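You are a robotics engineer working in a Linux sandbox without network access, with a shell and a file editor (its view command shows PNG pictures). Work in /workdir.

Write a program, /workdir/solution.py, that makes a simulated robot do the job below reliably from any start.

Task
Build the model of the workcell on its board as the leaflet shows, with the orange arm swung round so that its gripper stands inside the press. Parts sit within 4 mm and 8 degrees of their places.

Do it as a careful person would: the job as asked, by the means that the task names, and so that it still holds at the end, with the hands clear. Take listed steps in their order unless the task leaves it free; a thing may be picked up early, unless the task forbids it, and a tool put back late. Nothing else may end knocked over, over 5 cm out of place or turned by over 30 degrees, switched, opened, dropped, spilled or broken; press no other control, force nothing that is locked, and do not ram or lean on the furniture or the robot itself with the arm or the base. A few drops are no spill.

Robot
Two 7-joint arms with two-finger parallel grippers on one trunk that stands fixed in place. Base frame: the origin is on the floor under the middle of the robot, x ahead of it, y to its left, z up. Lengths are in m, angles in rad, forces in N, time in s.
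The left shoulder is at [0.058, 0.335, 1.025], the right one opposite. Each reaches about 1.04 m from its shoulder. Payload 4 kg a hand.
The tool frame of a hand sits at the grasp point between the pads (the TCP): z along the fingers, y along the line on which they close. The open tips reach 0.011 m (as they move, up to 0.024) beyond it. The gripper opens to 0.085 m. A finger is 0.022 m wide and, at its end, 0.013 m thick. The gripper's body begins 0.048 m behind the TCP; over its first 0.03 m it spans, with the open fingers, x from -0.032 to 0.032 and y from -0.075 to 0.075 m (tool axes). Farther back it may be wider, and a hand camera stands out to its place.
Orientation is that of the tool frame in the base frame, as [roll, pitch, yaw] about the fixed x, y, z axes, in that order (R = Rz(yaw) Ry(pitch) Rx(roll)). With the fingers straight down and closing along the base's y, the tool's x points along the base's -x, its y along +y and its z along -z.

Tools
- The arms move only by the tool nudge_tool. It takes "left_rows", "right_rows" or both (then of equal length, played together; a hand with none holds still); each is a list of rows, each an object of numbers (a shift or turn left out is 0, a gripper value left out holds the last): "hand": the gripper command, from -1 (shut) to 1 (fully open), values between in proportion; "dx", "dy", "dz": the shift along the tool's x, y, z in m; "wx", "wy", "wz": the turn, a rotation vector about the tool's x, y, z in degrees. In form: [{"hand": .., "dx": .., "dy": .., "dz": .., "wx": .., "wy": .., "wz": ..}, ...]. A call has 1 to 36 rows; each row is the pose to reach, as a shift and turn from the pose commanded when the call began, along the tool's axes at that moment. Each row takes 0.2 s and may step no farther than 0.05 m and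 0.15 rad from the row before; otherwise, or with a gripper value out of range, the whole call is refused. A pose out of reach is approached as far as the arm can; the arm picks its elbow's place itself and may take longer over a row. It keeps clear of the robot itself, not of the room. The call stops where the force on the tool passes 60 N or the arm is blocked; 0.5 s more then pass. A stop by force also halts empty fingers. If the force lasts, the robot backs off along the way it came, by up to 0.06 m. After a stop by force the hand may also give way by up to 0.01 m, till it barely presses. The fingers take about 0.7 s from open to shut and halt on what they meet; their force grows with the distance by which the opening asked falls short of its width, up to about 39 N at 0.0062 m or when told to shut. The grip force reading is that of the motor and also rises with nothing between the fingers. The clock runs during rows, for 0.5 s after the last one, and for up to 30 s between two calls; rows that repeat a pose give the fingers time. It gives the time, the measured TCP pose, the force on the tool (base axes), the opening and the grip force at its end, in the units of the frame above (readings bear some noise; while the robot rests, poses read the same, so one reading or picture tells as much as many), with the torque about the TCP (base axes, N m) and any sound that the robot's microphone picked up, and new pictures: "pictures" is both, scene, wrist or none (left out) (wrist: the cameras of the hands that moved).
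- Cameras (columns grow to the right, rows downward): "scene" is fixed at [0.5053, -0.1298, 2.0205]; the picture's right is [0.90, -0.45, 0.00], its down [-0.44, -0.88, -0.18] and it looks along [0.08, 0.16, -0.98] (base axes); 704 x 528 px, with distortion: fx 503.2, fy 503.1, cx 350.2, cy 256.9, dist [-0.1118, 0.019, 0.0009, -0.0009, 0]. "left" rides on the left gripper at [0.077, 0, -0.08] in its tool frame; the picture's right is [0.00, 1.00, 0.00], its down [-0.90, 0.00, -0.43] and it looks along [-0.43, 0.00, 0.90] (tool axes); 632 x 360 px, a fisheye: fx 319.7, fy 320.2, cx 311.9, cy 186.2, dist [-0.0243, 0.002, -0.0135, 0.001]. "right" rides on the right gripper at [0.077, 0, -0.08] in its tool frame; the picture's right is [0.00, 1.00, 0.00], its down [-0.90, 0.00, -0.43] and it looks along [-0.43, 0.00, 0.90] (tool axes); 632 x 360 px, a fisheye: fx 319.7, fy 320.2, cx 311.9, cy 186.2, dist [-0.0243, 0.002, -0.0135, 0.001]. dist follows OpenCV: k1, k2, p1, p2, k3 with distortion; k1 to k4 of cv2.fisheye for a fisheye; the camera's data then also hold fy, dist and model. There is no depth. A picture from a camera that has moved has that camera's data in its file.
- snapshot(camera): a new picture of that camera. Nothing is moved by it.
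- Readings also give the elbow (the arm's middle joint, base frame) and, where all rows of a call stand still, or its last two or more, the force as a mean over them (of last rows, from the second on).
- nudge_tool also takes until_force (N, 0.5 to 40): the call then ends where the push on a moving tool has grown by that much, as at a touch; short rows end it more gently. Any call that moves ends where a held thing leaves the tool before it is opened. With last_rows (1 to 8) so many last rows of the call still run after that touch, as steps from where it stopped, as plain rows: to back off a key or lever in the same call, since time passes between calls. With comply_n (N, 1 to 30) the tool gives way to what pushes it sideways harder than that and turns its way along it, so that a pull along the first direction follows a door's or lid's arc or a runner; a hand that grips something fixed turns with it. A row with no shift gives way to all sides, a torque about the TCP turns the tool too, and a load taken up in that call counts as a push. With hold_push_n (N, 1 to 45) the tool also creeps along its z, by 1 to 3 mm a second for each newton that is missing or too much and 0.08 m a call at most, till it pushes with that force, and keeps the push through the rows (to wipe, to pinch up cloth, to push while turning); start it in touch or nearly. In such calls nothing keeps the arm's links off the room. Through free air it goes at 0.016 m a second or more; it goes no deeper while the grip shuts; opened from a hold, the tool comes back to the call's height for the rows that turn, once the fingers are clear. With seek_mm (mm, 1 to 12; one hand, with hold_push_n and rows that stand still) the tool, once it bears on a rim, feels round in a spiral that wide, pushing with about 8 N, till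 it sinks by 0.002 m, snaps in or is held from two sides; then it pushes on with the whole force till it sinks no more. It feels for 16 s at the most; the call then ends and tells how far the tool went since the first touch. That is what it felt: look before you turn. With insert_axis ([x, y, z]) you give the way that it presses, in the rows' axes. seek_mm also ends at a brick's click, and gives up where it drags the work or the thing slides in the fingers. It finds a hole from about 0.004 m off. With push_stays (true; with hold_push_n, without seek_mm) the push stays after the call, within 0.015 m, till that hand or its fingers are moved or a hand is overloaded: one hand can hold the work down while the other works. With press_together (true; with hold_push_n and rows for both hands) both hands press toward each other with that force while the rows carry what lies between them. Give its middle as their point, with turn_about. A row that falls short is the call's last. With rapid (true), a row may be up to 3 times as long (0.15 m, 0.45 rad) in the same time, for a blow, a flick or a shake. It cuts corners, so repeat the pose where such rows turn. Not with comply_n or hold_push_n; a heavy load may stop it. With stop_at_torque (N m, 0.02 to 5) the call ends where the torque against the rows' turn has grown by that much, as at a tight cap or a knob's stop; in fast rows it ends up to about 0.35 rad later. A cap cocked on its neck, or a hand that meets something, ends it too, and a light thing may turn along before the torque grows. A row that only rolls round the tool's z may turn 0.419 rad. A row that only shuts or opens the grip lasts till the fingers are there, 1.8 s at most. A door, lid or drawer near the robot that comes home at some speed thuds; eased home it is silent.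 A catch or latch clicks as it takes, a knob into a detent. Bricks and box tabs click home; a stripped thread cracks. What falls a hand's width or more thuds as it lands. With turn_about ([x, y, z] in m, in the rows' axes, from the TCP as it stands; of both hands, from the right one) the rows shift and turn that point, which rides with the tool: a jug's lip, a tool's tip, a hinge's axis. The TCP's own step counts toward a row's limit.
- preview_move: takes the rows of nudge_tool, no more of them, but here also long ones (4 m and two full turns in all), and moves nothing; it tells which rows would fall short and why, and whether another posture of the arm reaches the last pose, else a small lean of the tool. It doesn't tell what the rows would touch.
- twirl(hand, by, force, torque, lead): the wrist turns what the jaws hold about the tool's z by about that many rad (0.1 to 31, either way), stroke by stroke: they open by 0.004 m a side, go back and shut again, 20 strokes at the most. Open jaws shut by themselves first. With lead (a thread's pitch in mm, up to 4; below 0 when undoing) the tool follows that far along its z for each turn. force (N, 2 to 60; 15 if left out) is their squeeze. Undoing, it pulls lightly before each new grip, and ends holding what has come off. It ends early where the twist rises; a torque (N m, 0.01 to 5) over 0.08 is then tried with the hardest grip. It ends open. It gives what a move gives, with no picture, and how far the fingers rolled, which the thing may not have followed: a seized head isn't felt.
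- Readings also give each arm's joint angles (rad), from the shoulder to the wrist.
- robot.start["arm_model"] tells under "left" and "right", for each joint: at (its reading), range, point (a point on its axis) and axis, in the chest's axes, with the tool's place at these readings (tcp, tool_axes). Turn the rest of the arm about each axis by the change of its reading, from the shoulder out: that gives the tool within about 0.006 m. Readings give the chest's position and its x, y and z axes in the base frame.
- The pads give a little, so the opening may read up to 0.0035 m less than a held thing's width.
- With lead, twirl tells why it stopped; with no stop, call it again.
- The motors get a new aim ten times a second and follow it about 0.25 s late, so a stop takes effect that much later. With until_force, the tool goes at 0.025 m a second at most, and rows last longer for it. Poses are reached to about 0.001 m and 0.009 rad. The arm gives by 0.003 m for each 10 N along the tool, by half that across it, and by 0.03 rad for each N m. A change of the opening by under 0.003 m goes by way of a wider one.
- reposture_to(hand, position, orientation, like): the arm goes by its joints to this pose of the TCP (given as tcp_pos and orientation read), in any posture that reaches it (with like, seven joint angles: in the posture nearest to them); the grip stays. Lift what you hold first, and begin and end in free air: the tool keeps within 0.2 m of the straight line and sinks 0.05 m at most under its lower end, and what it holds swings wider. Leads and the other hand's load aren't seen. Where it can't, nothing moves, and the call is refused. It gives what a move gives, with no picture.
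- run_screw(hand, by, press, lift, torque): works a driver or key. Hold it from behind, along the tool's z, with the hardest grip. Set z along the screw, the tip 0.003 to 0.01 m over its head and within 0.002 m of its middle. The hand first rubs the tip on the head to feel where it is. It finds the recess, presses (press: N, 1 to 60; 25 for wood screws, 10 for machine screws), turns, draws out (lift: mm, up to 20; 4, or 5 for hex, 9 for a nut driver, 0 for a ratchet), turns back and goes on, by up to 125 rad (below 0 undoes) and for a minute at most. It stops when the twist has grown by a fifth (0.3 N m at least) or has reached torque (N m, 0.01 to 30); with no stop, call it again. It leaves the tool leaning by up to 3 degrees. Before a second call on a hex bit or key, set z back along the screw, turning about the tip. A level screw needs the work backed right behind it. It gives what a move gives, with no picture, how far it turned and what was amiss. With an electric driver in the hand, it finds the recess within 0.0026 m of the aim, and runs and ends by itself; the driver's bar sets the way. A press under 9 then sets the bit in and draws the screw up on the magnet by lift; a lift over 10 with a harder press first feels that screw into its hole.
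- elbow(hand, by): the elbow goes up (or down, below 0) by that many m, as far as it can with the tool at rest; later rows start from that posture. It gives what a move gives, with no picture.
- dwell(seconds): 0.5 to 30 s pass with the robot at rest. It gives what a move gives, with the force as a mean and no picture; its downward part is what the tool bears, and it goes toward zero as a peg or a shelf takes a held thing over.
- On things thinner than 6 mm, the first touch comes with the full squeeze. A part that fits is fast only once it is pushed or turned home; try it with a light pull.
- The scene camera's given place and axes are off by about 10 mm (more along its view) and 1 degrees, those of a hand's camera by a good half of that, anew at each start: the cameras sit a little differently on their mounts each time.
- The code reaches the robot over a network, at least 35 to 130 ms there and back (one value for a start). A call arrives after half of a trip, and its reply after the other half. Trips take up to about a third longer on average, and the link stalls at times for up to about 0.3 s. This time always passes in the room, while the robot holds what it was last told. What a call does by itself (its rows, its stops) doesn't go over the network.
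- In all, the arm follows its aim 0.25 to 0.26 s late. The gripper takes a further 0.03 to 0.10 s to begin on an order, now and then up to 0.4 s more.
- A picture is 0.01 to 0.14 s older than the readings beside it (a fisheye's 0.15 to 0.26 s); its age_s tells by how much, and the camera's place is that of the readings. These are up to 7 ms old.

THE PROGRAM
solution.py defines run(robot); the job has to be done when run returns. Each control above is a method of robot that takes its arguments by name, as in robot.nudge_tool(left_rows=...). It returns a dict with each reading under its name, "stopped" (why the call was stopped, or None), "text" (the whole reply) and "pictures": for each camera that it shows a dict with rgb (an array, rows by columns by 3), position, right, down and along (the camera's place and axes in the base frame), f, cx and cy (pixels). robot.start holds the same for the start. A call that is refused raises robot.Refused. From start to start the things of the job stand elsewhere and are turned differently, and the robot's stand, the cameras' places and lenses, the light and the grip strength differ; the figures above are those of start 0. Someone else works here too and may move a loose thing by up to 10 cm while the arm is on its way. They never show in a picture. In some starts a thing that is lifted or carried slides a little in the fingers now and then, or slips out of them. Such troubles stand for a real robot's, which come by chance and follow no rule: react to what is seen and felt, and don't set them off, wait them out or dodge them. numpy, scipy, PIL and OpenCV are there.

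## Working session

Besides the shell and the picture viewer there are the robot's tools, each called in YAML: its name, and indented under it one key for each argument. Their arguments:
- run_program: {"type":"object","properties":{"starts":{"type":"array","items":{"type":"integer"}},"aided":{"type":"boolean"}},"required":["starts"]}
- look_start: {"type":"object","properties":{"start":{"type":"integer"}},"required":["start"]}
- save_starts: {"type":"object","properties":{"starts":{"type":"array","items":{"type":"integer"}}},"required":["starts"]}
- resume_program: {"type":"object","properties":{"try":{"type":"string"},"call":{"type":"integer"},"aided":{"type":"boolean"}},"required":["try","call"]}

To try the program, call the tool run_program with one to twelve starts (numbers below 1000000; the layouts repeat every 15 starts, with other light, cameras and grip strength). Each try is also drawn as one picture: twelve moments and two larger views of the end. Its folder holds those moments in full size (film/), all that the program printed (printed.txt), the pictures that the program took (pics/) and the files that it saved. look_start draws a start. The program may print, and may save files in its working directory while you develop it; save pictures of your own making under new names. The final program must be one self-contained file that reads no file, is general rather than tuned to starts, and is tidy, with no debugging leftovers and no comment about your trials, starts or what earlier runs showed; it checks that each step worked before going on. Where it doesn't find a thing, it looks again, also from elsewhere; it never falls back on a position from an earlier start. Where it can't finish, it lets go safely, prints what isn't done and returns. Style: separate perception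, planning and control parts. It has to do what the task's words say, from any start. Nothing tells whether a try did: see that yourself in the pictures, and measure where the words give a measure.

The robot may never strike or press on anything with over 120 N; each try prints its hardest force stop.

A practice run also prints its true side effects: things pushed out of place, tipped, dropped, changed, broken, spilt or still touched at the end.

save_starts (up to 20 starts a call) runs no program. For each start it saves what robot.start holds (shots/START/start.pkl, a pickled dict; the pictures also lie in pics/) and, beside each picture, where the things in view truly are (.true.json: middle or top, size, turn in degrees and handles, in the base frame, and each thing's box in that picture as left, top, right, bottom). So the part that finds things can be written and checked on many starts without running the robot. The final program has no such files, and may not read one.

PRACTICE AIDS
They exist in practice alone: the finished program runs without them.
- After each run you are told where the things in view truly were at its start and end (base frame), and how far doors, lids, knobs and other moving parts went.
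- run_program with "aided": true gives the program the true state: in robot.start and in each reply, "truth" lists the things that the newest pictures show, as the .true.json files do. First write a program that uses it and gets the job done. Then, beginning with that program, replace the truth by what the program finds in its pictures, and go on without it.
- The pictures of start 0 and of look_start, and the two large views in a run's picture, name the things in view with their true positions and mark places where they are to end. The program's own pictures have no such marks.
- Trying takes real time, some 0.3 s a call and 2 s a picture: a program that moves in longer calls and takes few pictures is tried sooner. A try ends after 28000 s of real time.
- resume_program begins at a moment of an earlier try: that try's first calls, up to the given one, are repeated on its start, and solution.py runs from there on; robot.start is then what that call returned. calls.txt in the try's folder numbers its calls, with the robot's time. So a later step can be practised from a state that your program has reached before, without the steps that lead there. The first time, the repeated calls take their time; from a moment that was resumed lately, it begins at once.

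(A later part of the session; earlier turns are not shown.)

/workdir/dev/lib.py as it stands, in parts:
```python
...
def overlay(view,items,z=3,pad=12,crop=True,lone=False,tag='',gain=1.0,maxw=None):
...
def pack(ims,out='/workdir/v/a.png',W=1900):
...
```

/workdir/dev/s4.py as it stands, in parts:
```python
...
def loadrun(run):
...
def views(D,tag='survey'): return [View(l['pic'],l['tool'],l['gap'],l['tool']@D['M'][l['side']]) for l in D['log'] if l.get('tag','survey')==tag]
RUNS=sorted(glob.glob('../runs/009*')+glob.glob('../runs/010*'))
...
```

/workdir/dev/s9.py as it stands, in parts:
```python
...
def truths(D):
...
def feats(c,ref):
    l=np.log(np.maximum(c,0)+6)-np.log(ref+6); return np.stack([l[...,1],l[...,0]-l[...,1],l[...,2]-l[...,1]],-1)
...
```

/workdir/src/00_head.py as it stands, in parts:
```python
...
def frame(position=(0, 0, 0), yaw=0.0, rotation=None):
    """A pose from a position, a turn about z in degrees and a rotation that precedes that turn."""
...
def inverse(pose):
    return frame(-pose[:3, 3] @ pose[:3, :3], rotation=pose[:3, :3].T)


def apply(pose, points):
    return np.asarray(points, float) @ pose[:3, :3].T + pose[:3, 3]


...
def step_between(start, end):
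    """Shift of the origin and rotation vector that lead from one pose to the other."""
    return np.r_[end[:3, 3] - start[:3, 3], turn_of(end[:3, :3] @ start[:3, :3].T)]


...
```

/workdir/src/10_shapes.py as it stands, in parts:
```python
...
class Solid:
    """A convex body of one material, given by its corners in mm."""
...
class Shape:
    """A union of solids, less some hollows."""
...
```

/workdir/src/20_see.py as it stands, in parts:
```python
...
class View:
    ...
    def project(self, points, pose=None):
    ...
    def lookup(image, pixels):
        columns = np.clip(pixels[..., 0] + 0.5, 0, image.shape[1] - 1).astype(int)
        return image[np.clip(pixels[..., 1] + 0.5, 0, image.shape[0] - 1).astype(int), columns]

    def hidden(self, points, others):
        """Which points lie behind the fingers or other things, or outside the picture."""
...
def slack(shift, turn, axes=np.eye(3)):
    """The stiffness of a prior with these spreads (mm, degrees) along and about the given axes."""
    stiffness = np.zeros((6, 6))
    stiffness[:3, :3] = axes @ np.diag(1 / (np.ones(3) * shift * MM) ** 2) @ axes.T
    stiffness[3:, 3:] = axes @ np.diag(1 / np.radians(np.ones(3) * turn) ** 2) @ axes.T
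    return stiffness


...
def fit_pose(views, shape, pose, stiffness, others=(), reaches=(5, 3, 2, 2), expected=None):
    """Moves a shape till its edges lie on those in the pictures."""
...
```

```bash
cd /workdir && cat dev/x_base.py dev/x_a.py dev/lib.py dev/s4.py dev/s9.py dev/build.sh; ls runs
```

```text
import pickle
def tool_of(r,side): return frame(r[side+'_tcp_pos'],rotation=Rotation.from_euler('xyz',r[side+'_orientation']).as_matrix())
class A:
    def __init__(s,robot,side):
        s.robot,s.side=robot,side; s.take(robot.start); p=robot.start['pictures'][side]
        s.mount=inverse(s.tool)@frame(p['position'],rotation=Rotation.from_matrix(np.array([p['right'],p['down'],p['along']]).T).as_matrix())
        s.h=swing_and_heading(s.tool)[1]; s.h+=360*np.round(((-1 if side=='left' else 1)*np.degrees(s.q[6])-s.h)/360)
    def take(s,r): s.r=r; s.tool=tool_of(r,s.side); s.q=r[s.side+'_joint angles']; s.gap=r[s.side+'_finger_gap']; return r
    def go(s,T,settle=3,gap=None,**kw):
        s0,h0=swing_and_heading(s.tool); h0=s.h+wrap(h0-s.h); s1,h1=swing_and_heading(T); s.h=h1
        n=int(np.ceil(max(np.linalg.norm(T[:3,3]-s.tool[:3,3])/0.045,(np.linalg.norm(s1-s0)+abs(np.radians(h1-h0)))/0.14,1)))
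        P=[frame(s.tool[:3,3]+(T[:3,3]-s.tool[:3,3])*t,rotation=spin(s0+(s1-s0)*t)@attitude(h0+(h1-h0)*t)) for t in np.arange(1,n+1)/n]
        base=s.tool
        while P:
            c,P=P[:20],P[20:]
            if not P: c=c+[c[-1]]*settle
            r=s.rows([inverse(base)@p for p in c],gap,**({} if P else kw)); base=c[-1]
            if r['stopped']: break
        return r
    def rows(s,rel,gap=None,**kw):
        rows=[dict(zip(('dx','dy','dz','wx','wy','wz'),map(float,np.r_[p[:3,3],np.degrees(turn_of(p))]))) for p in rel]
        if gap is not None:
            for w in rows: w['hand']=float(np.clip(gap/0.0425-1,-1,1))
        r=s.take(s.robot.nudge_tool(**{s.side+'_rows':rows},**kw))
        for l in r['text'].split('\n'):
            if 'reach' in l or 'short' in l: print('  !',l)
        if r['stopped']: print('  stopped',r['stopped'])
        return r
    def campose(s,p,R): return frame(np.array(p)-R@s.mount[:3,3],rotation=R)
    def aim(s,t,d,R): return s.campose(np.array(t)-R@s.mount[:3,2]*d,R)

NAMES={'model press':'press','model press crown':'crown','model cabinet':'cabinet','model vat':'vat','model conveyor':'conveyor','model fence':'fence','model pedestal':'pedestal','orange model arm':'arm','orange model forearm':'forearm','model gripper':'gripper','layout board':'board'}
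def truepose(t):
    n=NAMES[t['name']]; T=frame(t['centre'],t['yaw']); return n,T@frame(-SHAPES[n].middle)
def run(robot):
    np.set_printoptions(suppress=True,precision=2,linewidth=200)
    log=[]; L,R=A(robot,'left'),A(robot,'right'); B=np.array([0.685,0.11,0.754]); TR={}
    def note(a,r,tag):
        log.append(dict(side=a.side,tool=a.tool,gap=a.gap,pic=r['pictures'][a.side],truth=r.get('truth'),mount=a.mount0,tag=tag))
        for t in r.get('truth') or ():
            if t['name'] in NAMES: n,T=truepose(t); TR[n]=T
        return View(r['pictures'][a.side],a.tool,a.gap,a.tool@a.mount)
    def save(): pickle.dump(dict(log=log,truth=robot.start.get('truth')),open('log.pkl','wb'))
    R.go(frame([0.42,-0.45,1.1],rotation=attitude(0))); S=[]; guess=None
    for a,g in ((L,1),(R,-1)):
        Z=0.11+g*0.33; a.mount0=a.mount
        for T in [a.campose([0.68,0.11+g*0.08,1.10],attitude(0,25)),a.campose([0.58,Z-g*0.04,1.07],attitude(0,25)),a.campose([0.70,Z+g*0.09,1.07],attitude(0,25)),a.campose([0.86,Z-g*0.03,1.07],attitude(0,25)),
                  a.aim(B+[0,g*0.05,0],0.3,attitude(-g*80,55)),a.aim(B+[0,g*0.07,0],0.26,attitude(g*80,-10))]:
            r=a.go(T,settle=1); d=[step_between(T,a.tool)*1e3]
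            for k in range(2): a.take(robot.dwell(seconds=0.5)); d.append(step_between(T,a.tool)*1e3)
            print(a.side,*[x.round(1) for x in d])
            v=note(a,robot.snapshot(camera=a.side),'survey'); f=find_board(v,guess)
            if f: S.append((a.side,v,f)); guess=f.pose if guess is None else guess
        if a is L: a.go(frame([0.42,g*0.45,1.1],rotation=attitude(0)))
    save()
    BD,M=calibrate(S,{a.side:a.mount for a in (L,R)}); print('board',BD[:3,3]*1e3,yaw_of(BD))
    for a in (L,R): a.mount=M[a.side]
    a=R; mode=int(round(robot.start['right_tcp_pos'][0]*1e4))%2
    def look(tag):
        a.take(robot.dwell(seconds=0.5)); return note(a,robot.snapshot(camera=a.side),tag)
    for k in range(3):
        P=TR['pedestal']; yaw=(yaw_of(P)+45)%90-45; G=frame(P[:3,3]+[0,0,0.033],rotation=attitude(yaw))
        a.go(shifted(G,[0,0,0.12]),gap=0.06); a.go(shifted(G,[0,0,0.04])); v=look('pre')
        if np.linalg.norm(TR['pedestal'][:3,3]-P[:3,3])<0.003: break
    a.go(G,settle=0,until_force=5); a.rows([np.eye(4)],gap=0); print('gap',a.gap); v=look('held0')
    f=fit_pose([v],SHAPES['pedestal'],frame(P[:3,3],yaw),slack([3,3,0.7],[0.2,0.2,3]),reaches=(10,6,4,3,2,2)); IN=inverse(v.pose)@f.pose; print('held',f.support,f.count,step_between(frame(P[:3,3],yaw),f.pose)*1e3)
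    GOAL=BD@frame([0.035,-0.045,-0.008],90); HOV=shifted(GOAL,[0,0,0.012])
    a.go(shifted(a.tool,[0,0,0.1])); T=HOV@inverse(a.mount@IN); a.go(shifted(T,[0,0,0.07])); a.go(T)
    def measure(tag):
        v=look(tag); held=v.pose@IN
        fb=fit_pose([v],SHAPES['board'],BD,slack(1.5,0.2),[(SHAPES['pedestal'],held)],reaches=(6,4,2,2))
        fp=fit_pose([v],SHAPES['pedestal'],held,slack(0.3,0.2),reaches=(3,2,2))
        rel=BD@inverse(fb.pose)@fp.pose; d=step_between(HOV,rel)
        print(tag,'err',d*1e3,'byreading',step_between(HOV,held)*1e3,round(fb.support,2),fb.count,round(fp.support,2),fp.count,'inhand',step_between(held,fp.pose)[:3]*1e3); return rel
    def nudge(step,pivot,n=1,settle=2,**kw):
        return a.rows([inverse(a.tool)@moved(a.tool,step*t/n,pivot) for t in list(range(1,n+1))+[n]*settle],**kw)
    for k in range(3):
        rel=measure('servo'); nudge(step_between(rel,HOV),rel[:3,3])
    measure('servoed'); piv=HOV[:3,3]
    for st in ([.3,0,0,0,0,0],[0,.3,0,0,0,0],[-.3,-.3,0,0,0,3],[0,0,0,0,0,-3]):
        nudge(np.array(st)*1e-3,piv); measure(f'step{st}')
    for off in ([0,0,0,0,0,0],[.7,0,0,0,0,0],[1.2,0,0,0,0,0],[0,1.8,0,0,0,0],[2.5,0,0,0,0,0],[0,0,0,0,0,52],[0,0,0,0,0,90],'seek'):
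        seek=off=='seek'; off=np.array([2,1.5,0,0,0,0] if seek else off)*1e-3
        rel=measure('before'); nudge(step_between(rel,HOV)+off,rel[:3,3]); z0=a.tool[2,3]; t0=a.r['t']
        r=nudge(np.array([0,0,-0.015,0,0,0]),piv,n=10 if mode else 3,settle=0,until_force=4)
        print('OFF',off*1e3,'mode',mode,'sank',(z0-a.tool[2,3])*1e3,np.array(r['right_force']),np.array(r['right_torque']),'dt',r['t']-t0)
        if seek or z0-a.tool[2,3]<0.009:
            r=a.rows([np.eye(4)]*8,hold_push_n=8,**(dict(seek_mm=4) if seek else {})); print(' push sank',(z0-a.tool[2,3])*1e3,np.array(r['right_force']),'dt',r['t']-t0,[l for l in r['text'].split('\n') if not l.startswith(('left','right_','chest','t:','truth'))])
        if seek or not off.any(): measure('down')
        if not seek: nudge(np.array([0,0,z0-a.tool[2,3],0,0,0]),piv,n=2)
    a.rows([np.eye(4)],gap=0.056); a.go(shifted(a.tool,[0,0,0.06])); look('after'); print([t for t in log[-1]['truth'] if 'pedestal' in t['name']])
    save(); print('.'*2000)
import glob,json,pickle,sys,time
from PIL import Image,ImageDraw
for _f in sorted(glob.glob('/workdir/src/*.py')): exec(compile(open(_f).read(),_f,'exec'))
np.set_printoptions(suppress=True,precision=2,linewidth=200)
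_NOM=frame([0.077,0,-0.08],rotation=np.array([[0,1,0],[-0.903,0,-0.4296],[-0.4296,0,0.903]]).T)
X0=dict(left=[-0.3,0,-9.2,-19.5,-0.5,-1.8],right=[5.8,1.2,3.2,-0.7,2.8,-1.3])
def mkview(p,side,gap=0.085):
    R=Rotation.from_matrix(np.array([p['right'],p['down'],p['along']]).T).as_matrix(); T=frame(p['position'],rotation=R); x=np.array(X0[side])*1e-3
    return View(p,T@inverse(_NOM),gap,T@frame(x[:3],rotation=spin(x[3:])))
def pic(n,side,run='005_start2'):
    f=f'/workdir/runs/{run}/pics/{n:03d}_{side}'; p=json.load(open(f+'.json')); p['rgb']=np.array(Image.open(f+'.png').convert('RGB')); return mkview(p,side)
NAMES={'model press':'press','model press crown':'crown','model cabinet':'cabinet','model vat':'vat','model conveyor':'conveyor','model fence':'fence','model pedestal':'pedestal','orange model arm':'arm','orange model forearm':'forearm','model gripper':'gripper','layout board':'board','model leaflet':'leaflet'}
def truepose(t):
    n=NAMES[t['name']]; T=frame(t['centre'],t['yaw']); return n,T@frame(-SHAPES[n].middle)
def overlay(view,items,z=3,pad=12,crop=True,lone=False,tag='',gain=1.0,maxw=None):
    os=[Outline(view,s,T,[o for o in items if o[1] is not T],lone) for s,T in items]
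    px=np.vstack([o.pixels for o in os]) if crop else np.zeros((0,2))
    if len(px): lo=np.maximum(px.min(0)-pad,0).astype(int); hi=np.minimum(px.max(0)+pad,[632,360]).astype(int)
    else: lo=np.array([0,0]); hi=np.array([632,360])
    if maxw: z=maxw/max(hi-lo)
    im=cv2.resize(view.rgb[lo[1]:hi[1],lo[0]:hi[0]],None,fx=z,fy=z,interpolation=cv2.INTER_CUBIC); im=(255*(im/255.)**(1/gain)).astype(np.uint8)
    for o in os:
        off,w=o.match(2)
        for p,a,b in zip((o.pixels-lo+.5)*z-.5,off,w):
            cv2.circle(im,tuple((p*16).astype(int)),14,(0,255,0) if abs(a)<.8 and b>.1 else (255,0,255),-1,cv2.LINE_AA,4)
    cv2.putText(im,tag,(3,12),0,0.45,(255,255,0),1,cv2.LINE_AA); return im
def pack(ims,out='/workdir/v/a.png',W=1900):
    x=y=h=0; pl=[]
    for im in ims:
        if x+im.shape[1]>W: x=0;y+=h+4;h=0
        pl.append((x,y,im)); x+=im.shape[1]+4; h=max(h,im.shape[0])
    C=np.zeros((y+h,max(x+im.shape[1] for x,y,im in pl),3),np.uint8)
    for x,y,im in pl: C[y:y+im.shape[0],x:x+im.shape[1]]=im
    Image.fromarray(C).save(out)
from lib import *
def loadrun(run):
    try: return pickle.load(open(run+'/cal.pkl','rb'))
    except Exception: pass
    D=pickle.load(open(run+'/log.pkl','rb')); guess=None; S=[]; mounts={}
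    for l in D['log']:
        if l.get('tag','survey')!='survey': continue
        v=View(l['pic'],l['tool'],l['gap'],l['tool']@l['mount']); mounts[l['side']]=l['mount']; f=find_board(v,guess)
        if f: S.append((l['side'],v,f)); guess=guess if guess is not None else f.pose
    B,M=calibrate(S,mounts); print(run,len(S),B[:3,3]*1e3,round(yaw_of(B),2))
    D['B'],D['M']=B,M; pickle.dump(D,open(run+'/cal.pkl','wb')); return D
def views(D,tag='survey'): return [View(l['pic'],l['tool'],l['gap'],l['tool']@D['M'][l['side']]) for l in D['log'] if l.get('tag','survey')==tag]
RUNS=sorted(glob.glob('../runs/009*')+glob.glob('../runs/010*'))
if __name__=='__main__':
    for r in RUNS: D=loadrun(r)
    D=loadrun(RUNS[4]); v=views(D)[0]; f=fit_pose([v],SHAPES['board'],D['B'],slack(2,.3))
    X,Y=np.meshgrid(np.arange(-210,210,.25),np.arange(125,-125,-.25)); px=v.project(apply(f.pose,np.dstack([X,Y,0*X])*1e-3)).astype(np.float32)
    im=cv2.remap(v.rgb,px,None,cv2.INTER_CUBIC)
    for x in range(-200,201,20): cv2.line(im,((x+210)*4,0),((x+210)*4,12),(0,0,255)); cv2.putText(im,str(x),((x+210)*4+2,24),0,.4,(0,0,255))
    for y in range(-120,121,20): cv2.line(im,(0,(125-y)*4),(12,(125-y)*4),(0,0,255)); cv2.putText(im,str(y),(14,(125-y)*4+4),0,.4,(0,0,255))
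    pack([im])
from s4 import *
def truths(D):
    T={}
    for l in D['log']:
        if l.get('tag','survey')=='survey':
            for t in l['truth']:
                if t['name']=='model leaflet': T['leaflet']=t; continue
                if t['name'] not in NAMES: T.setdefault('others',{})[t['name']]=t; continue
                n,P=truepose(t); T[n+('L' if n=='fence' and P[1,3]>0.1 else '')]=(n,P)
    return T
def feats(c,ref):
    l=np.log(np.maximum(c,0)+6)-np.log(ref+6); return np.stack([l[...,1],l[...,0]-l[...,1],l[...,2]-l[...,1]],-1)
if __name__=='__main__':
  S={}; MN='NOTHING WOOD BOARD POCKET BLACK SLATE GREY STEEL WHITE CREAM ORANGE BLUE YELLOW BARS'.split()
  for r in RUNS:
    D=loadrun(r); T=truths(D); print(T.pop('leaflet',None),[(k,t['centre'],t['size']) for k,t in T.pop('others',{}).items()]); refs=[]
    for v in views(D):
        c=v.smooth[v.free]; l=np.log(c+6); a,b=l[:,0]-l[:,1],l[:,2]-l[:,1]; w=(a>.08)&(a<.4)&(b<-.15)&(b>-.65)&(c[:,1]>70); ref=np.median(c[w],0); refs.append(np.r_[ref,w.mean()])
        S.setdefault(('wood','',''),[]).append(feats(c[w][::200],ref))
        for k,(n,P) in T.items():
            s=SHAPES[n]; p=apply(P,s.face_points); nn=s.face_normals@P[:3,:3].T; ray=unit(p-v.pose[:3,3]); ok=(nn*ray).sum(1)<-.3
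            for dx in np.vstack([np.eye(3),-np.eye(3)])*.0015:
                d,n2,m,_=s.cast(P,v.pose[:3,3],unit(p+dx-v.pose[:3,3])); ok&=(m==s.face_materials)&((n2*nn).sum(1)>.9)
            ok&=np.abs(s.cast(P,v.pose[:3,3],ray)[0]-np.linalg.norm(p-v.pose[:3,3],axis=1))<.001
            ok[ok]=~v.hidden(p[ok],[(SHAPES[a],b) for kk,(a,b) in T.items() if kk!=k and a!='board'])
            f=feats(v.lookup(v.smooth,v.project(p)),ref)
            for m in set(s.face_materials[ok]):
                for up in (True,False):
                    q=ok&(s.face_materials==m)&((nn[:,2]>.5)==up)
                    if q.sum()>2: S.setdefault((MN[m],n,'top' if up else 'side'),[]).append(f[q][:40])
    print(r,np.min(refs,0),np.max(refs,0))
  for k in sorted(S):
    f=np.vstack(S[k]); q=np.percentile(f,[5,50,95],axis=0); print(str(k).ljust(34),len(S[k]),q[:,0],q[:,1],q[:,2])
#!/bin/sh
cd /workdir && cat src/*.py "$@" > solution.py && python -c "import ast;ast.parse(open('solution.py').read())" && wc -l solution.py
002_start1
003_start2
004_start2
005_start2
006_start2
007_start2
008_start2
009_start0
009_start1
009_start3
010_start4
010_start5
010_start6
010_start7
010_start8
010_start9
```

```bash
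cd /workdir/dev && cat > p0.py <<'E'
from s9 import *
D=loadrun(RUNS[4]); V=views(D)
pack([cv2.resize(v.rgb,None,fx=0.98,fy=0.98) for v in V],W=1900)
T=truths(D); print(T['leaflet']); print(T['others'])
print(D['log'][0]['truth'][0])
E
python p0.py; ls ../pics ../v ../shots/0
```

```text
{'name': 'model leaflet', 'centre': [1.001, 0.125, 0.873], 'size': [0.42, 0.193, 0.265], 'yaw': -95.0, 'tilt': 0, 'foot_top_z': [0.74, 1.005]}
{'enamel mug': {'name': 'enamel mug', 'centre': [1.115, 0.54, 0.78], 'size': [0.118, 0.086, 0.08], 'yaw': -50.0, 'tilt': 0, 'foot_top_z': [0.74, 0.82], 'handles': [[1.152, 0.496, 0.791]]}, 'calculator': {'name': 'calculator', 'centre': [1.105, -0.31, 0.75], 'size': [0.1, 0.145, 0.02], 'yaw': -102.0, 'tilt': 0, 'foot_top_z': [0.74, 0.76]}}
{'name': 'model press', 'centre': [0.736, 0.357, 0.8], 'size': [0.054, 0.076, 0.121], 'yaw': -97.0, 'tilt': 0, 'foot_top_z': [0.74, 0.861]}
../pics:

../shots/0:
pics
start.pkl

../v:
a.png
b.png
scenes0.png
scenes1.png
scenes2.png
```

View /workdir/v/a.png

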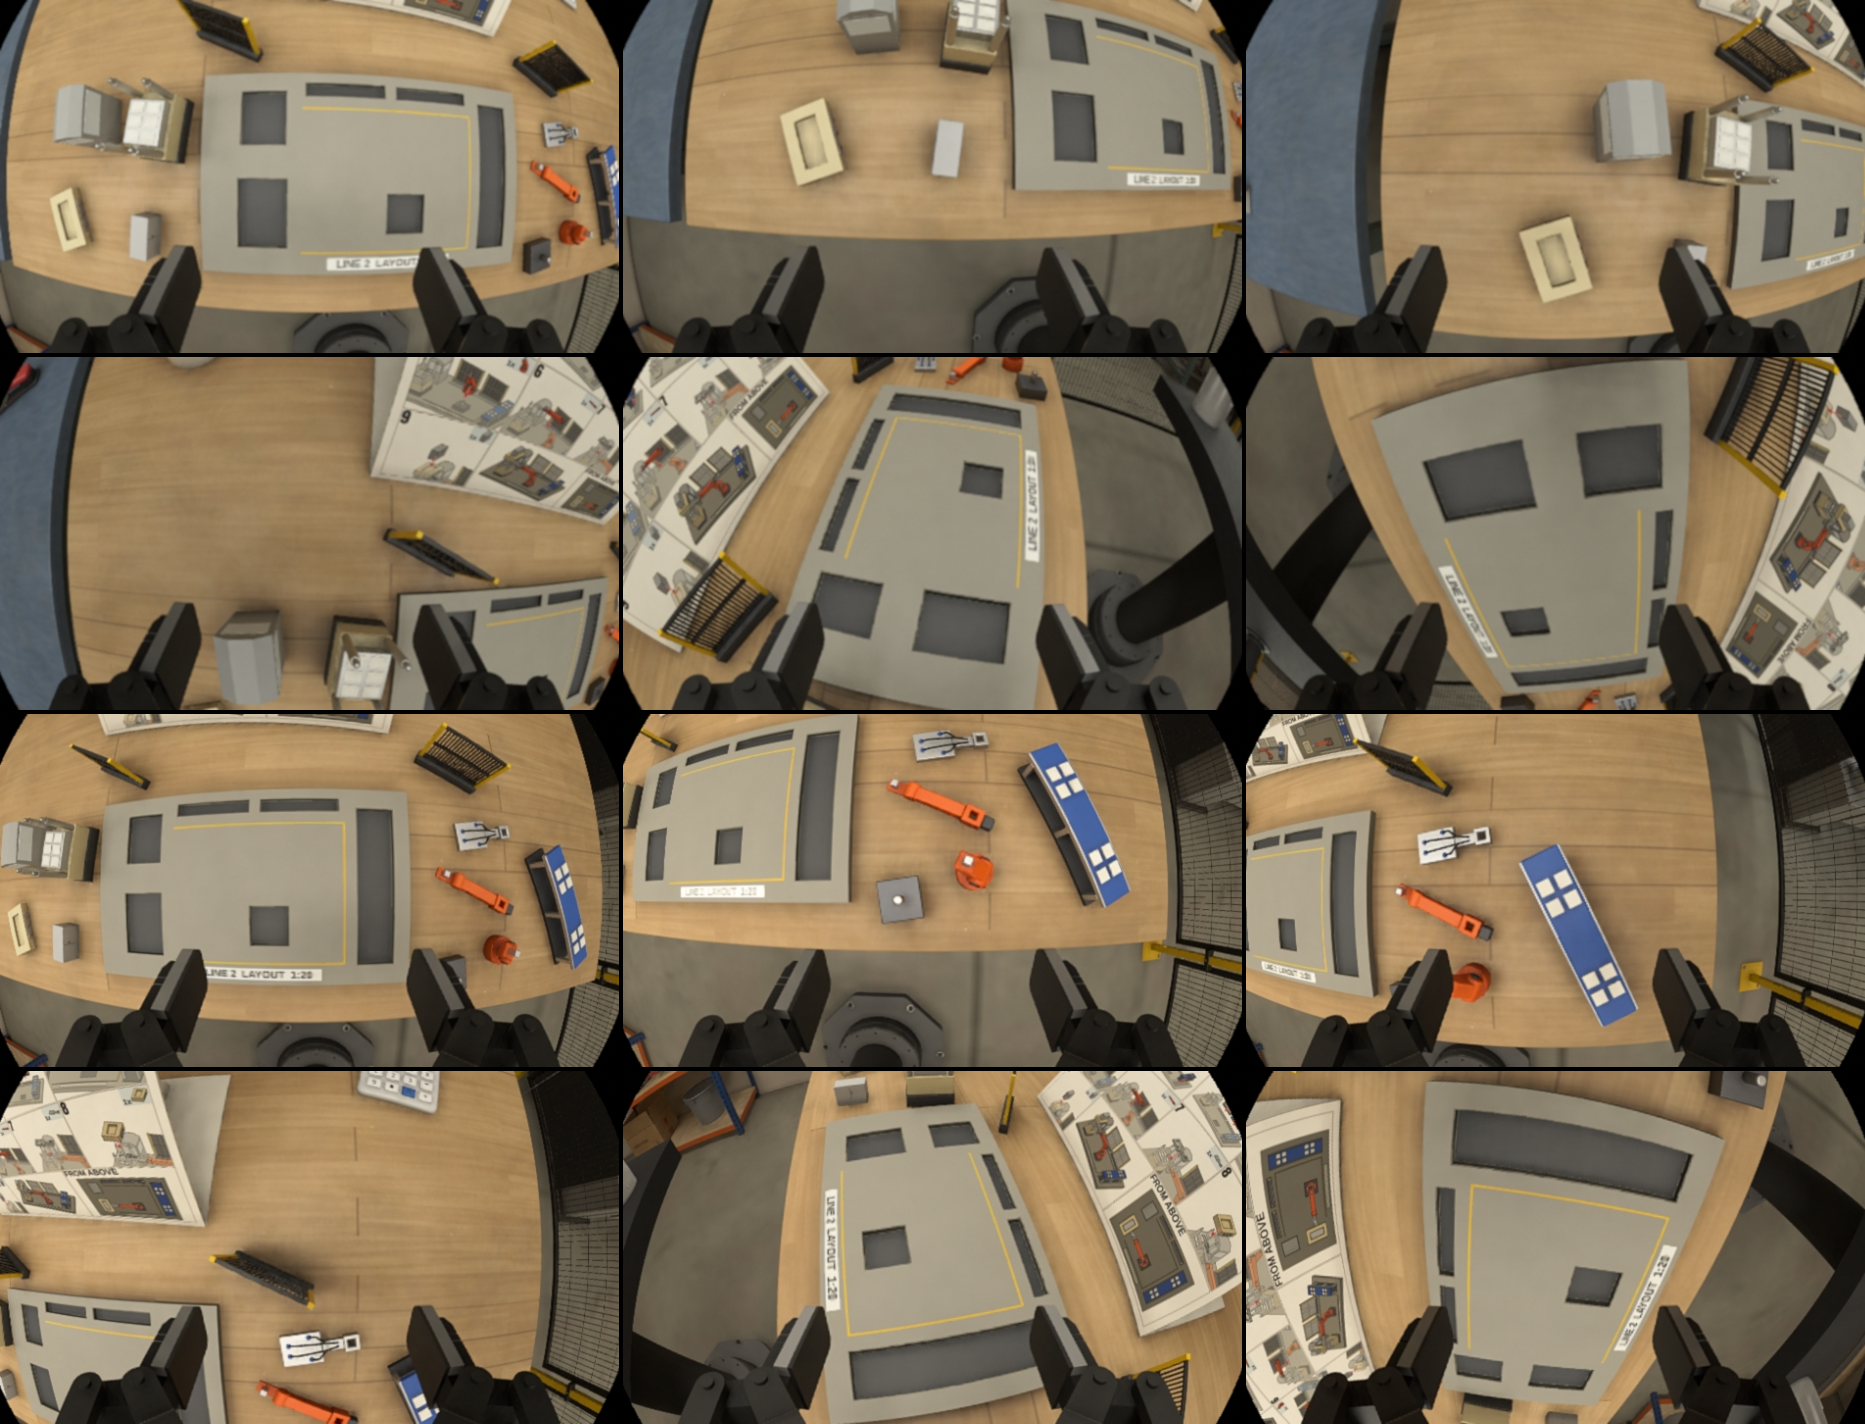

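View /workdir/start0/pics/000_scene.png

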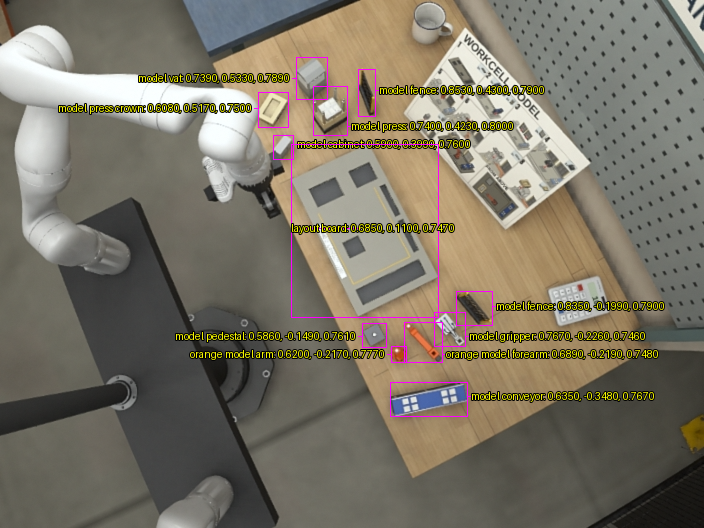

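```bash
cd /workdir/dev && cat > p1.py <<'E'
from s9 import *
ims=[]
sh=Shape([Solid([(x,y+dy,z) for x in (-210,210) for y,z in ((-96,0),(96,265)) for dy in (0,3)],WHITE)],spacing=4)
for r in RUNS[3:7]:
    D=loadrun(r); V=views(D); t=truths(D)['leaflet']; P=frame([*t['centre'][:2],0.74],t['yaw'])
    for k in (3,9,10): ims.append(overlay(V[k],[(sh,P)],z=1,crop=False,lone=False))
    f=fit_pose(V,sh,P,slack(10,5),reaches=(8,6,4,3,2)); print(f.support,f.count,step_between(np.eye(4),inverse(P)@f.pose)*1e3)
    for v in V[3:5]+V[9:11]:
        c=v.smooth[v.free]; l=np.log(c+6); a,b=l[:,0]-l[:,1],l[:,2]-l[:,1]; w=(a>.08)&(a<.4)&(b<-.15)&(b>-.65)&(c[:,1]>70); ref=np.median(c[w],0)
        p=apply(P,sh.face_points); p=p[~v.hidden(p,[])]; f=feats(v.lookup(v.smooth,v.project(p)),ref); print('  ',ref,round(w.mean(),2),np.percentile(f,[25,50,75,90],axis=0).T.ravel())
pack(ims)
E
python p1.py
```

```text
0.9986772486772487 756 [ 0.45 -1.09 14.69 91.37  1.61  6.27]
   [225.32 181.69 132.77] 0.74 [-0.13  0.14  0.32  0.33 -0.2  -0.15 -0.13 -0.1   0.18  0.21  0.25  0.28]
   [210.18 169.17 120.97] 0.29 [-0.2   0.13  0.34  0.36 -0.19 -0.15 -0.12 -0.1   0.19  0.23  0.26  0.27]
   [211.67 179.27 133.37] 0.61 [-0.17  0.17  0.34  0.34 -0.16 -0.15 -0.12 -0.1   0.17  0.22  0.27  0.28]
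   [229.55 195.94 145.81] 0.27 [-0.19  0.13  0.25  0.26 -0.15 -0.14 -0.11 -0.09  0.17  0.22  0.28  0.29]
0.9662676822633297 919 [-0.02 -1.22 15.13 93.19  1.06 -2.93]
   [152.03 124.72  86.44] 0.62 [-0.16  0.15  0.38  0.42 -0.15 -0.14 -0.13 -0.11  0.19  0.22  0.23  0.23]
   [163.76 134.08  91.84] 0.2 [-0.22  0.13  0.37  0.41 -0.15 -0.14 -0.13 -0.11  0.2   0.23  0.24  0.25]
   [168.95 135.74  92.07] 0.68 [-0.1   0.22  0.44  0.46 -0.15 -0.14 -0.12 -0.1   0.18  0.22  0.24  0.25]
   [146.5  119.73  84.75] 0.42 [-0.02  0.35  0.53  0.55 -0.13 -0.13 -0.11 -0.08  0.15  0.18  0.2   0.21]
0.9732394366197183 710 [  0.18   0.65   2.16 -43.8   -3.15  -8.41]
   [195.52 156.8  107.75] 0.71 [-0.16  0.18  0.39  0.44 -0.16 -0.14 -0.12 -0.09  0.17  0.21  0.22  0.23]
   [193.43 155.6  104.37] 0.34 [-0.26  0.11  0.36  0.38 -0.14 -0.13 -0.11 -0.08  0.19  0.24  0.25  0.25]
   [185.29 146.88 101.2 ] 0.73 [-0.21  0.16  0.41  0.48 -0.15 -0.13 -0.11 -0.08  0.16  0.21  0.23  0.24]
   [182.33 145.87 102.57] 0.5 [-0.11  0.23  0.48  0.53 -0.17 -0.13 -0.1  -0.06  0.15  0.2   0.21  0.22]
0.8982558139534884 688 [  0.16   0.7   15.21 106.02   3.46  10.22]
   [200.78 161.71 116.4 ] 0.72 [-0.18  0.1   0.31  0.35 -0.14 -0.14 -0.12 -0.1   0.19  0.22  0.23  0.24]
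   [188.9  151.51 107.22] 0.27 [-0.2   0.11  0.34  0.37 -0.15 -0.14 -0.13 -0.09  0.2   0.24  0.25  0.25]
   [171.57 138.84 100.24] 0.59 [-0.14  0.19  0.41  0.44 -0.15 -0.14 -0.13 -0.1   0.19  0.23  0.24  0.25]
   [192.57 155.84 112.49] 0.26 [-0.24  0.11  0.33  0.35 -0.15 -0.14 -0.13 -0.09  0.19  0.23  0.24  0.25]
```

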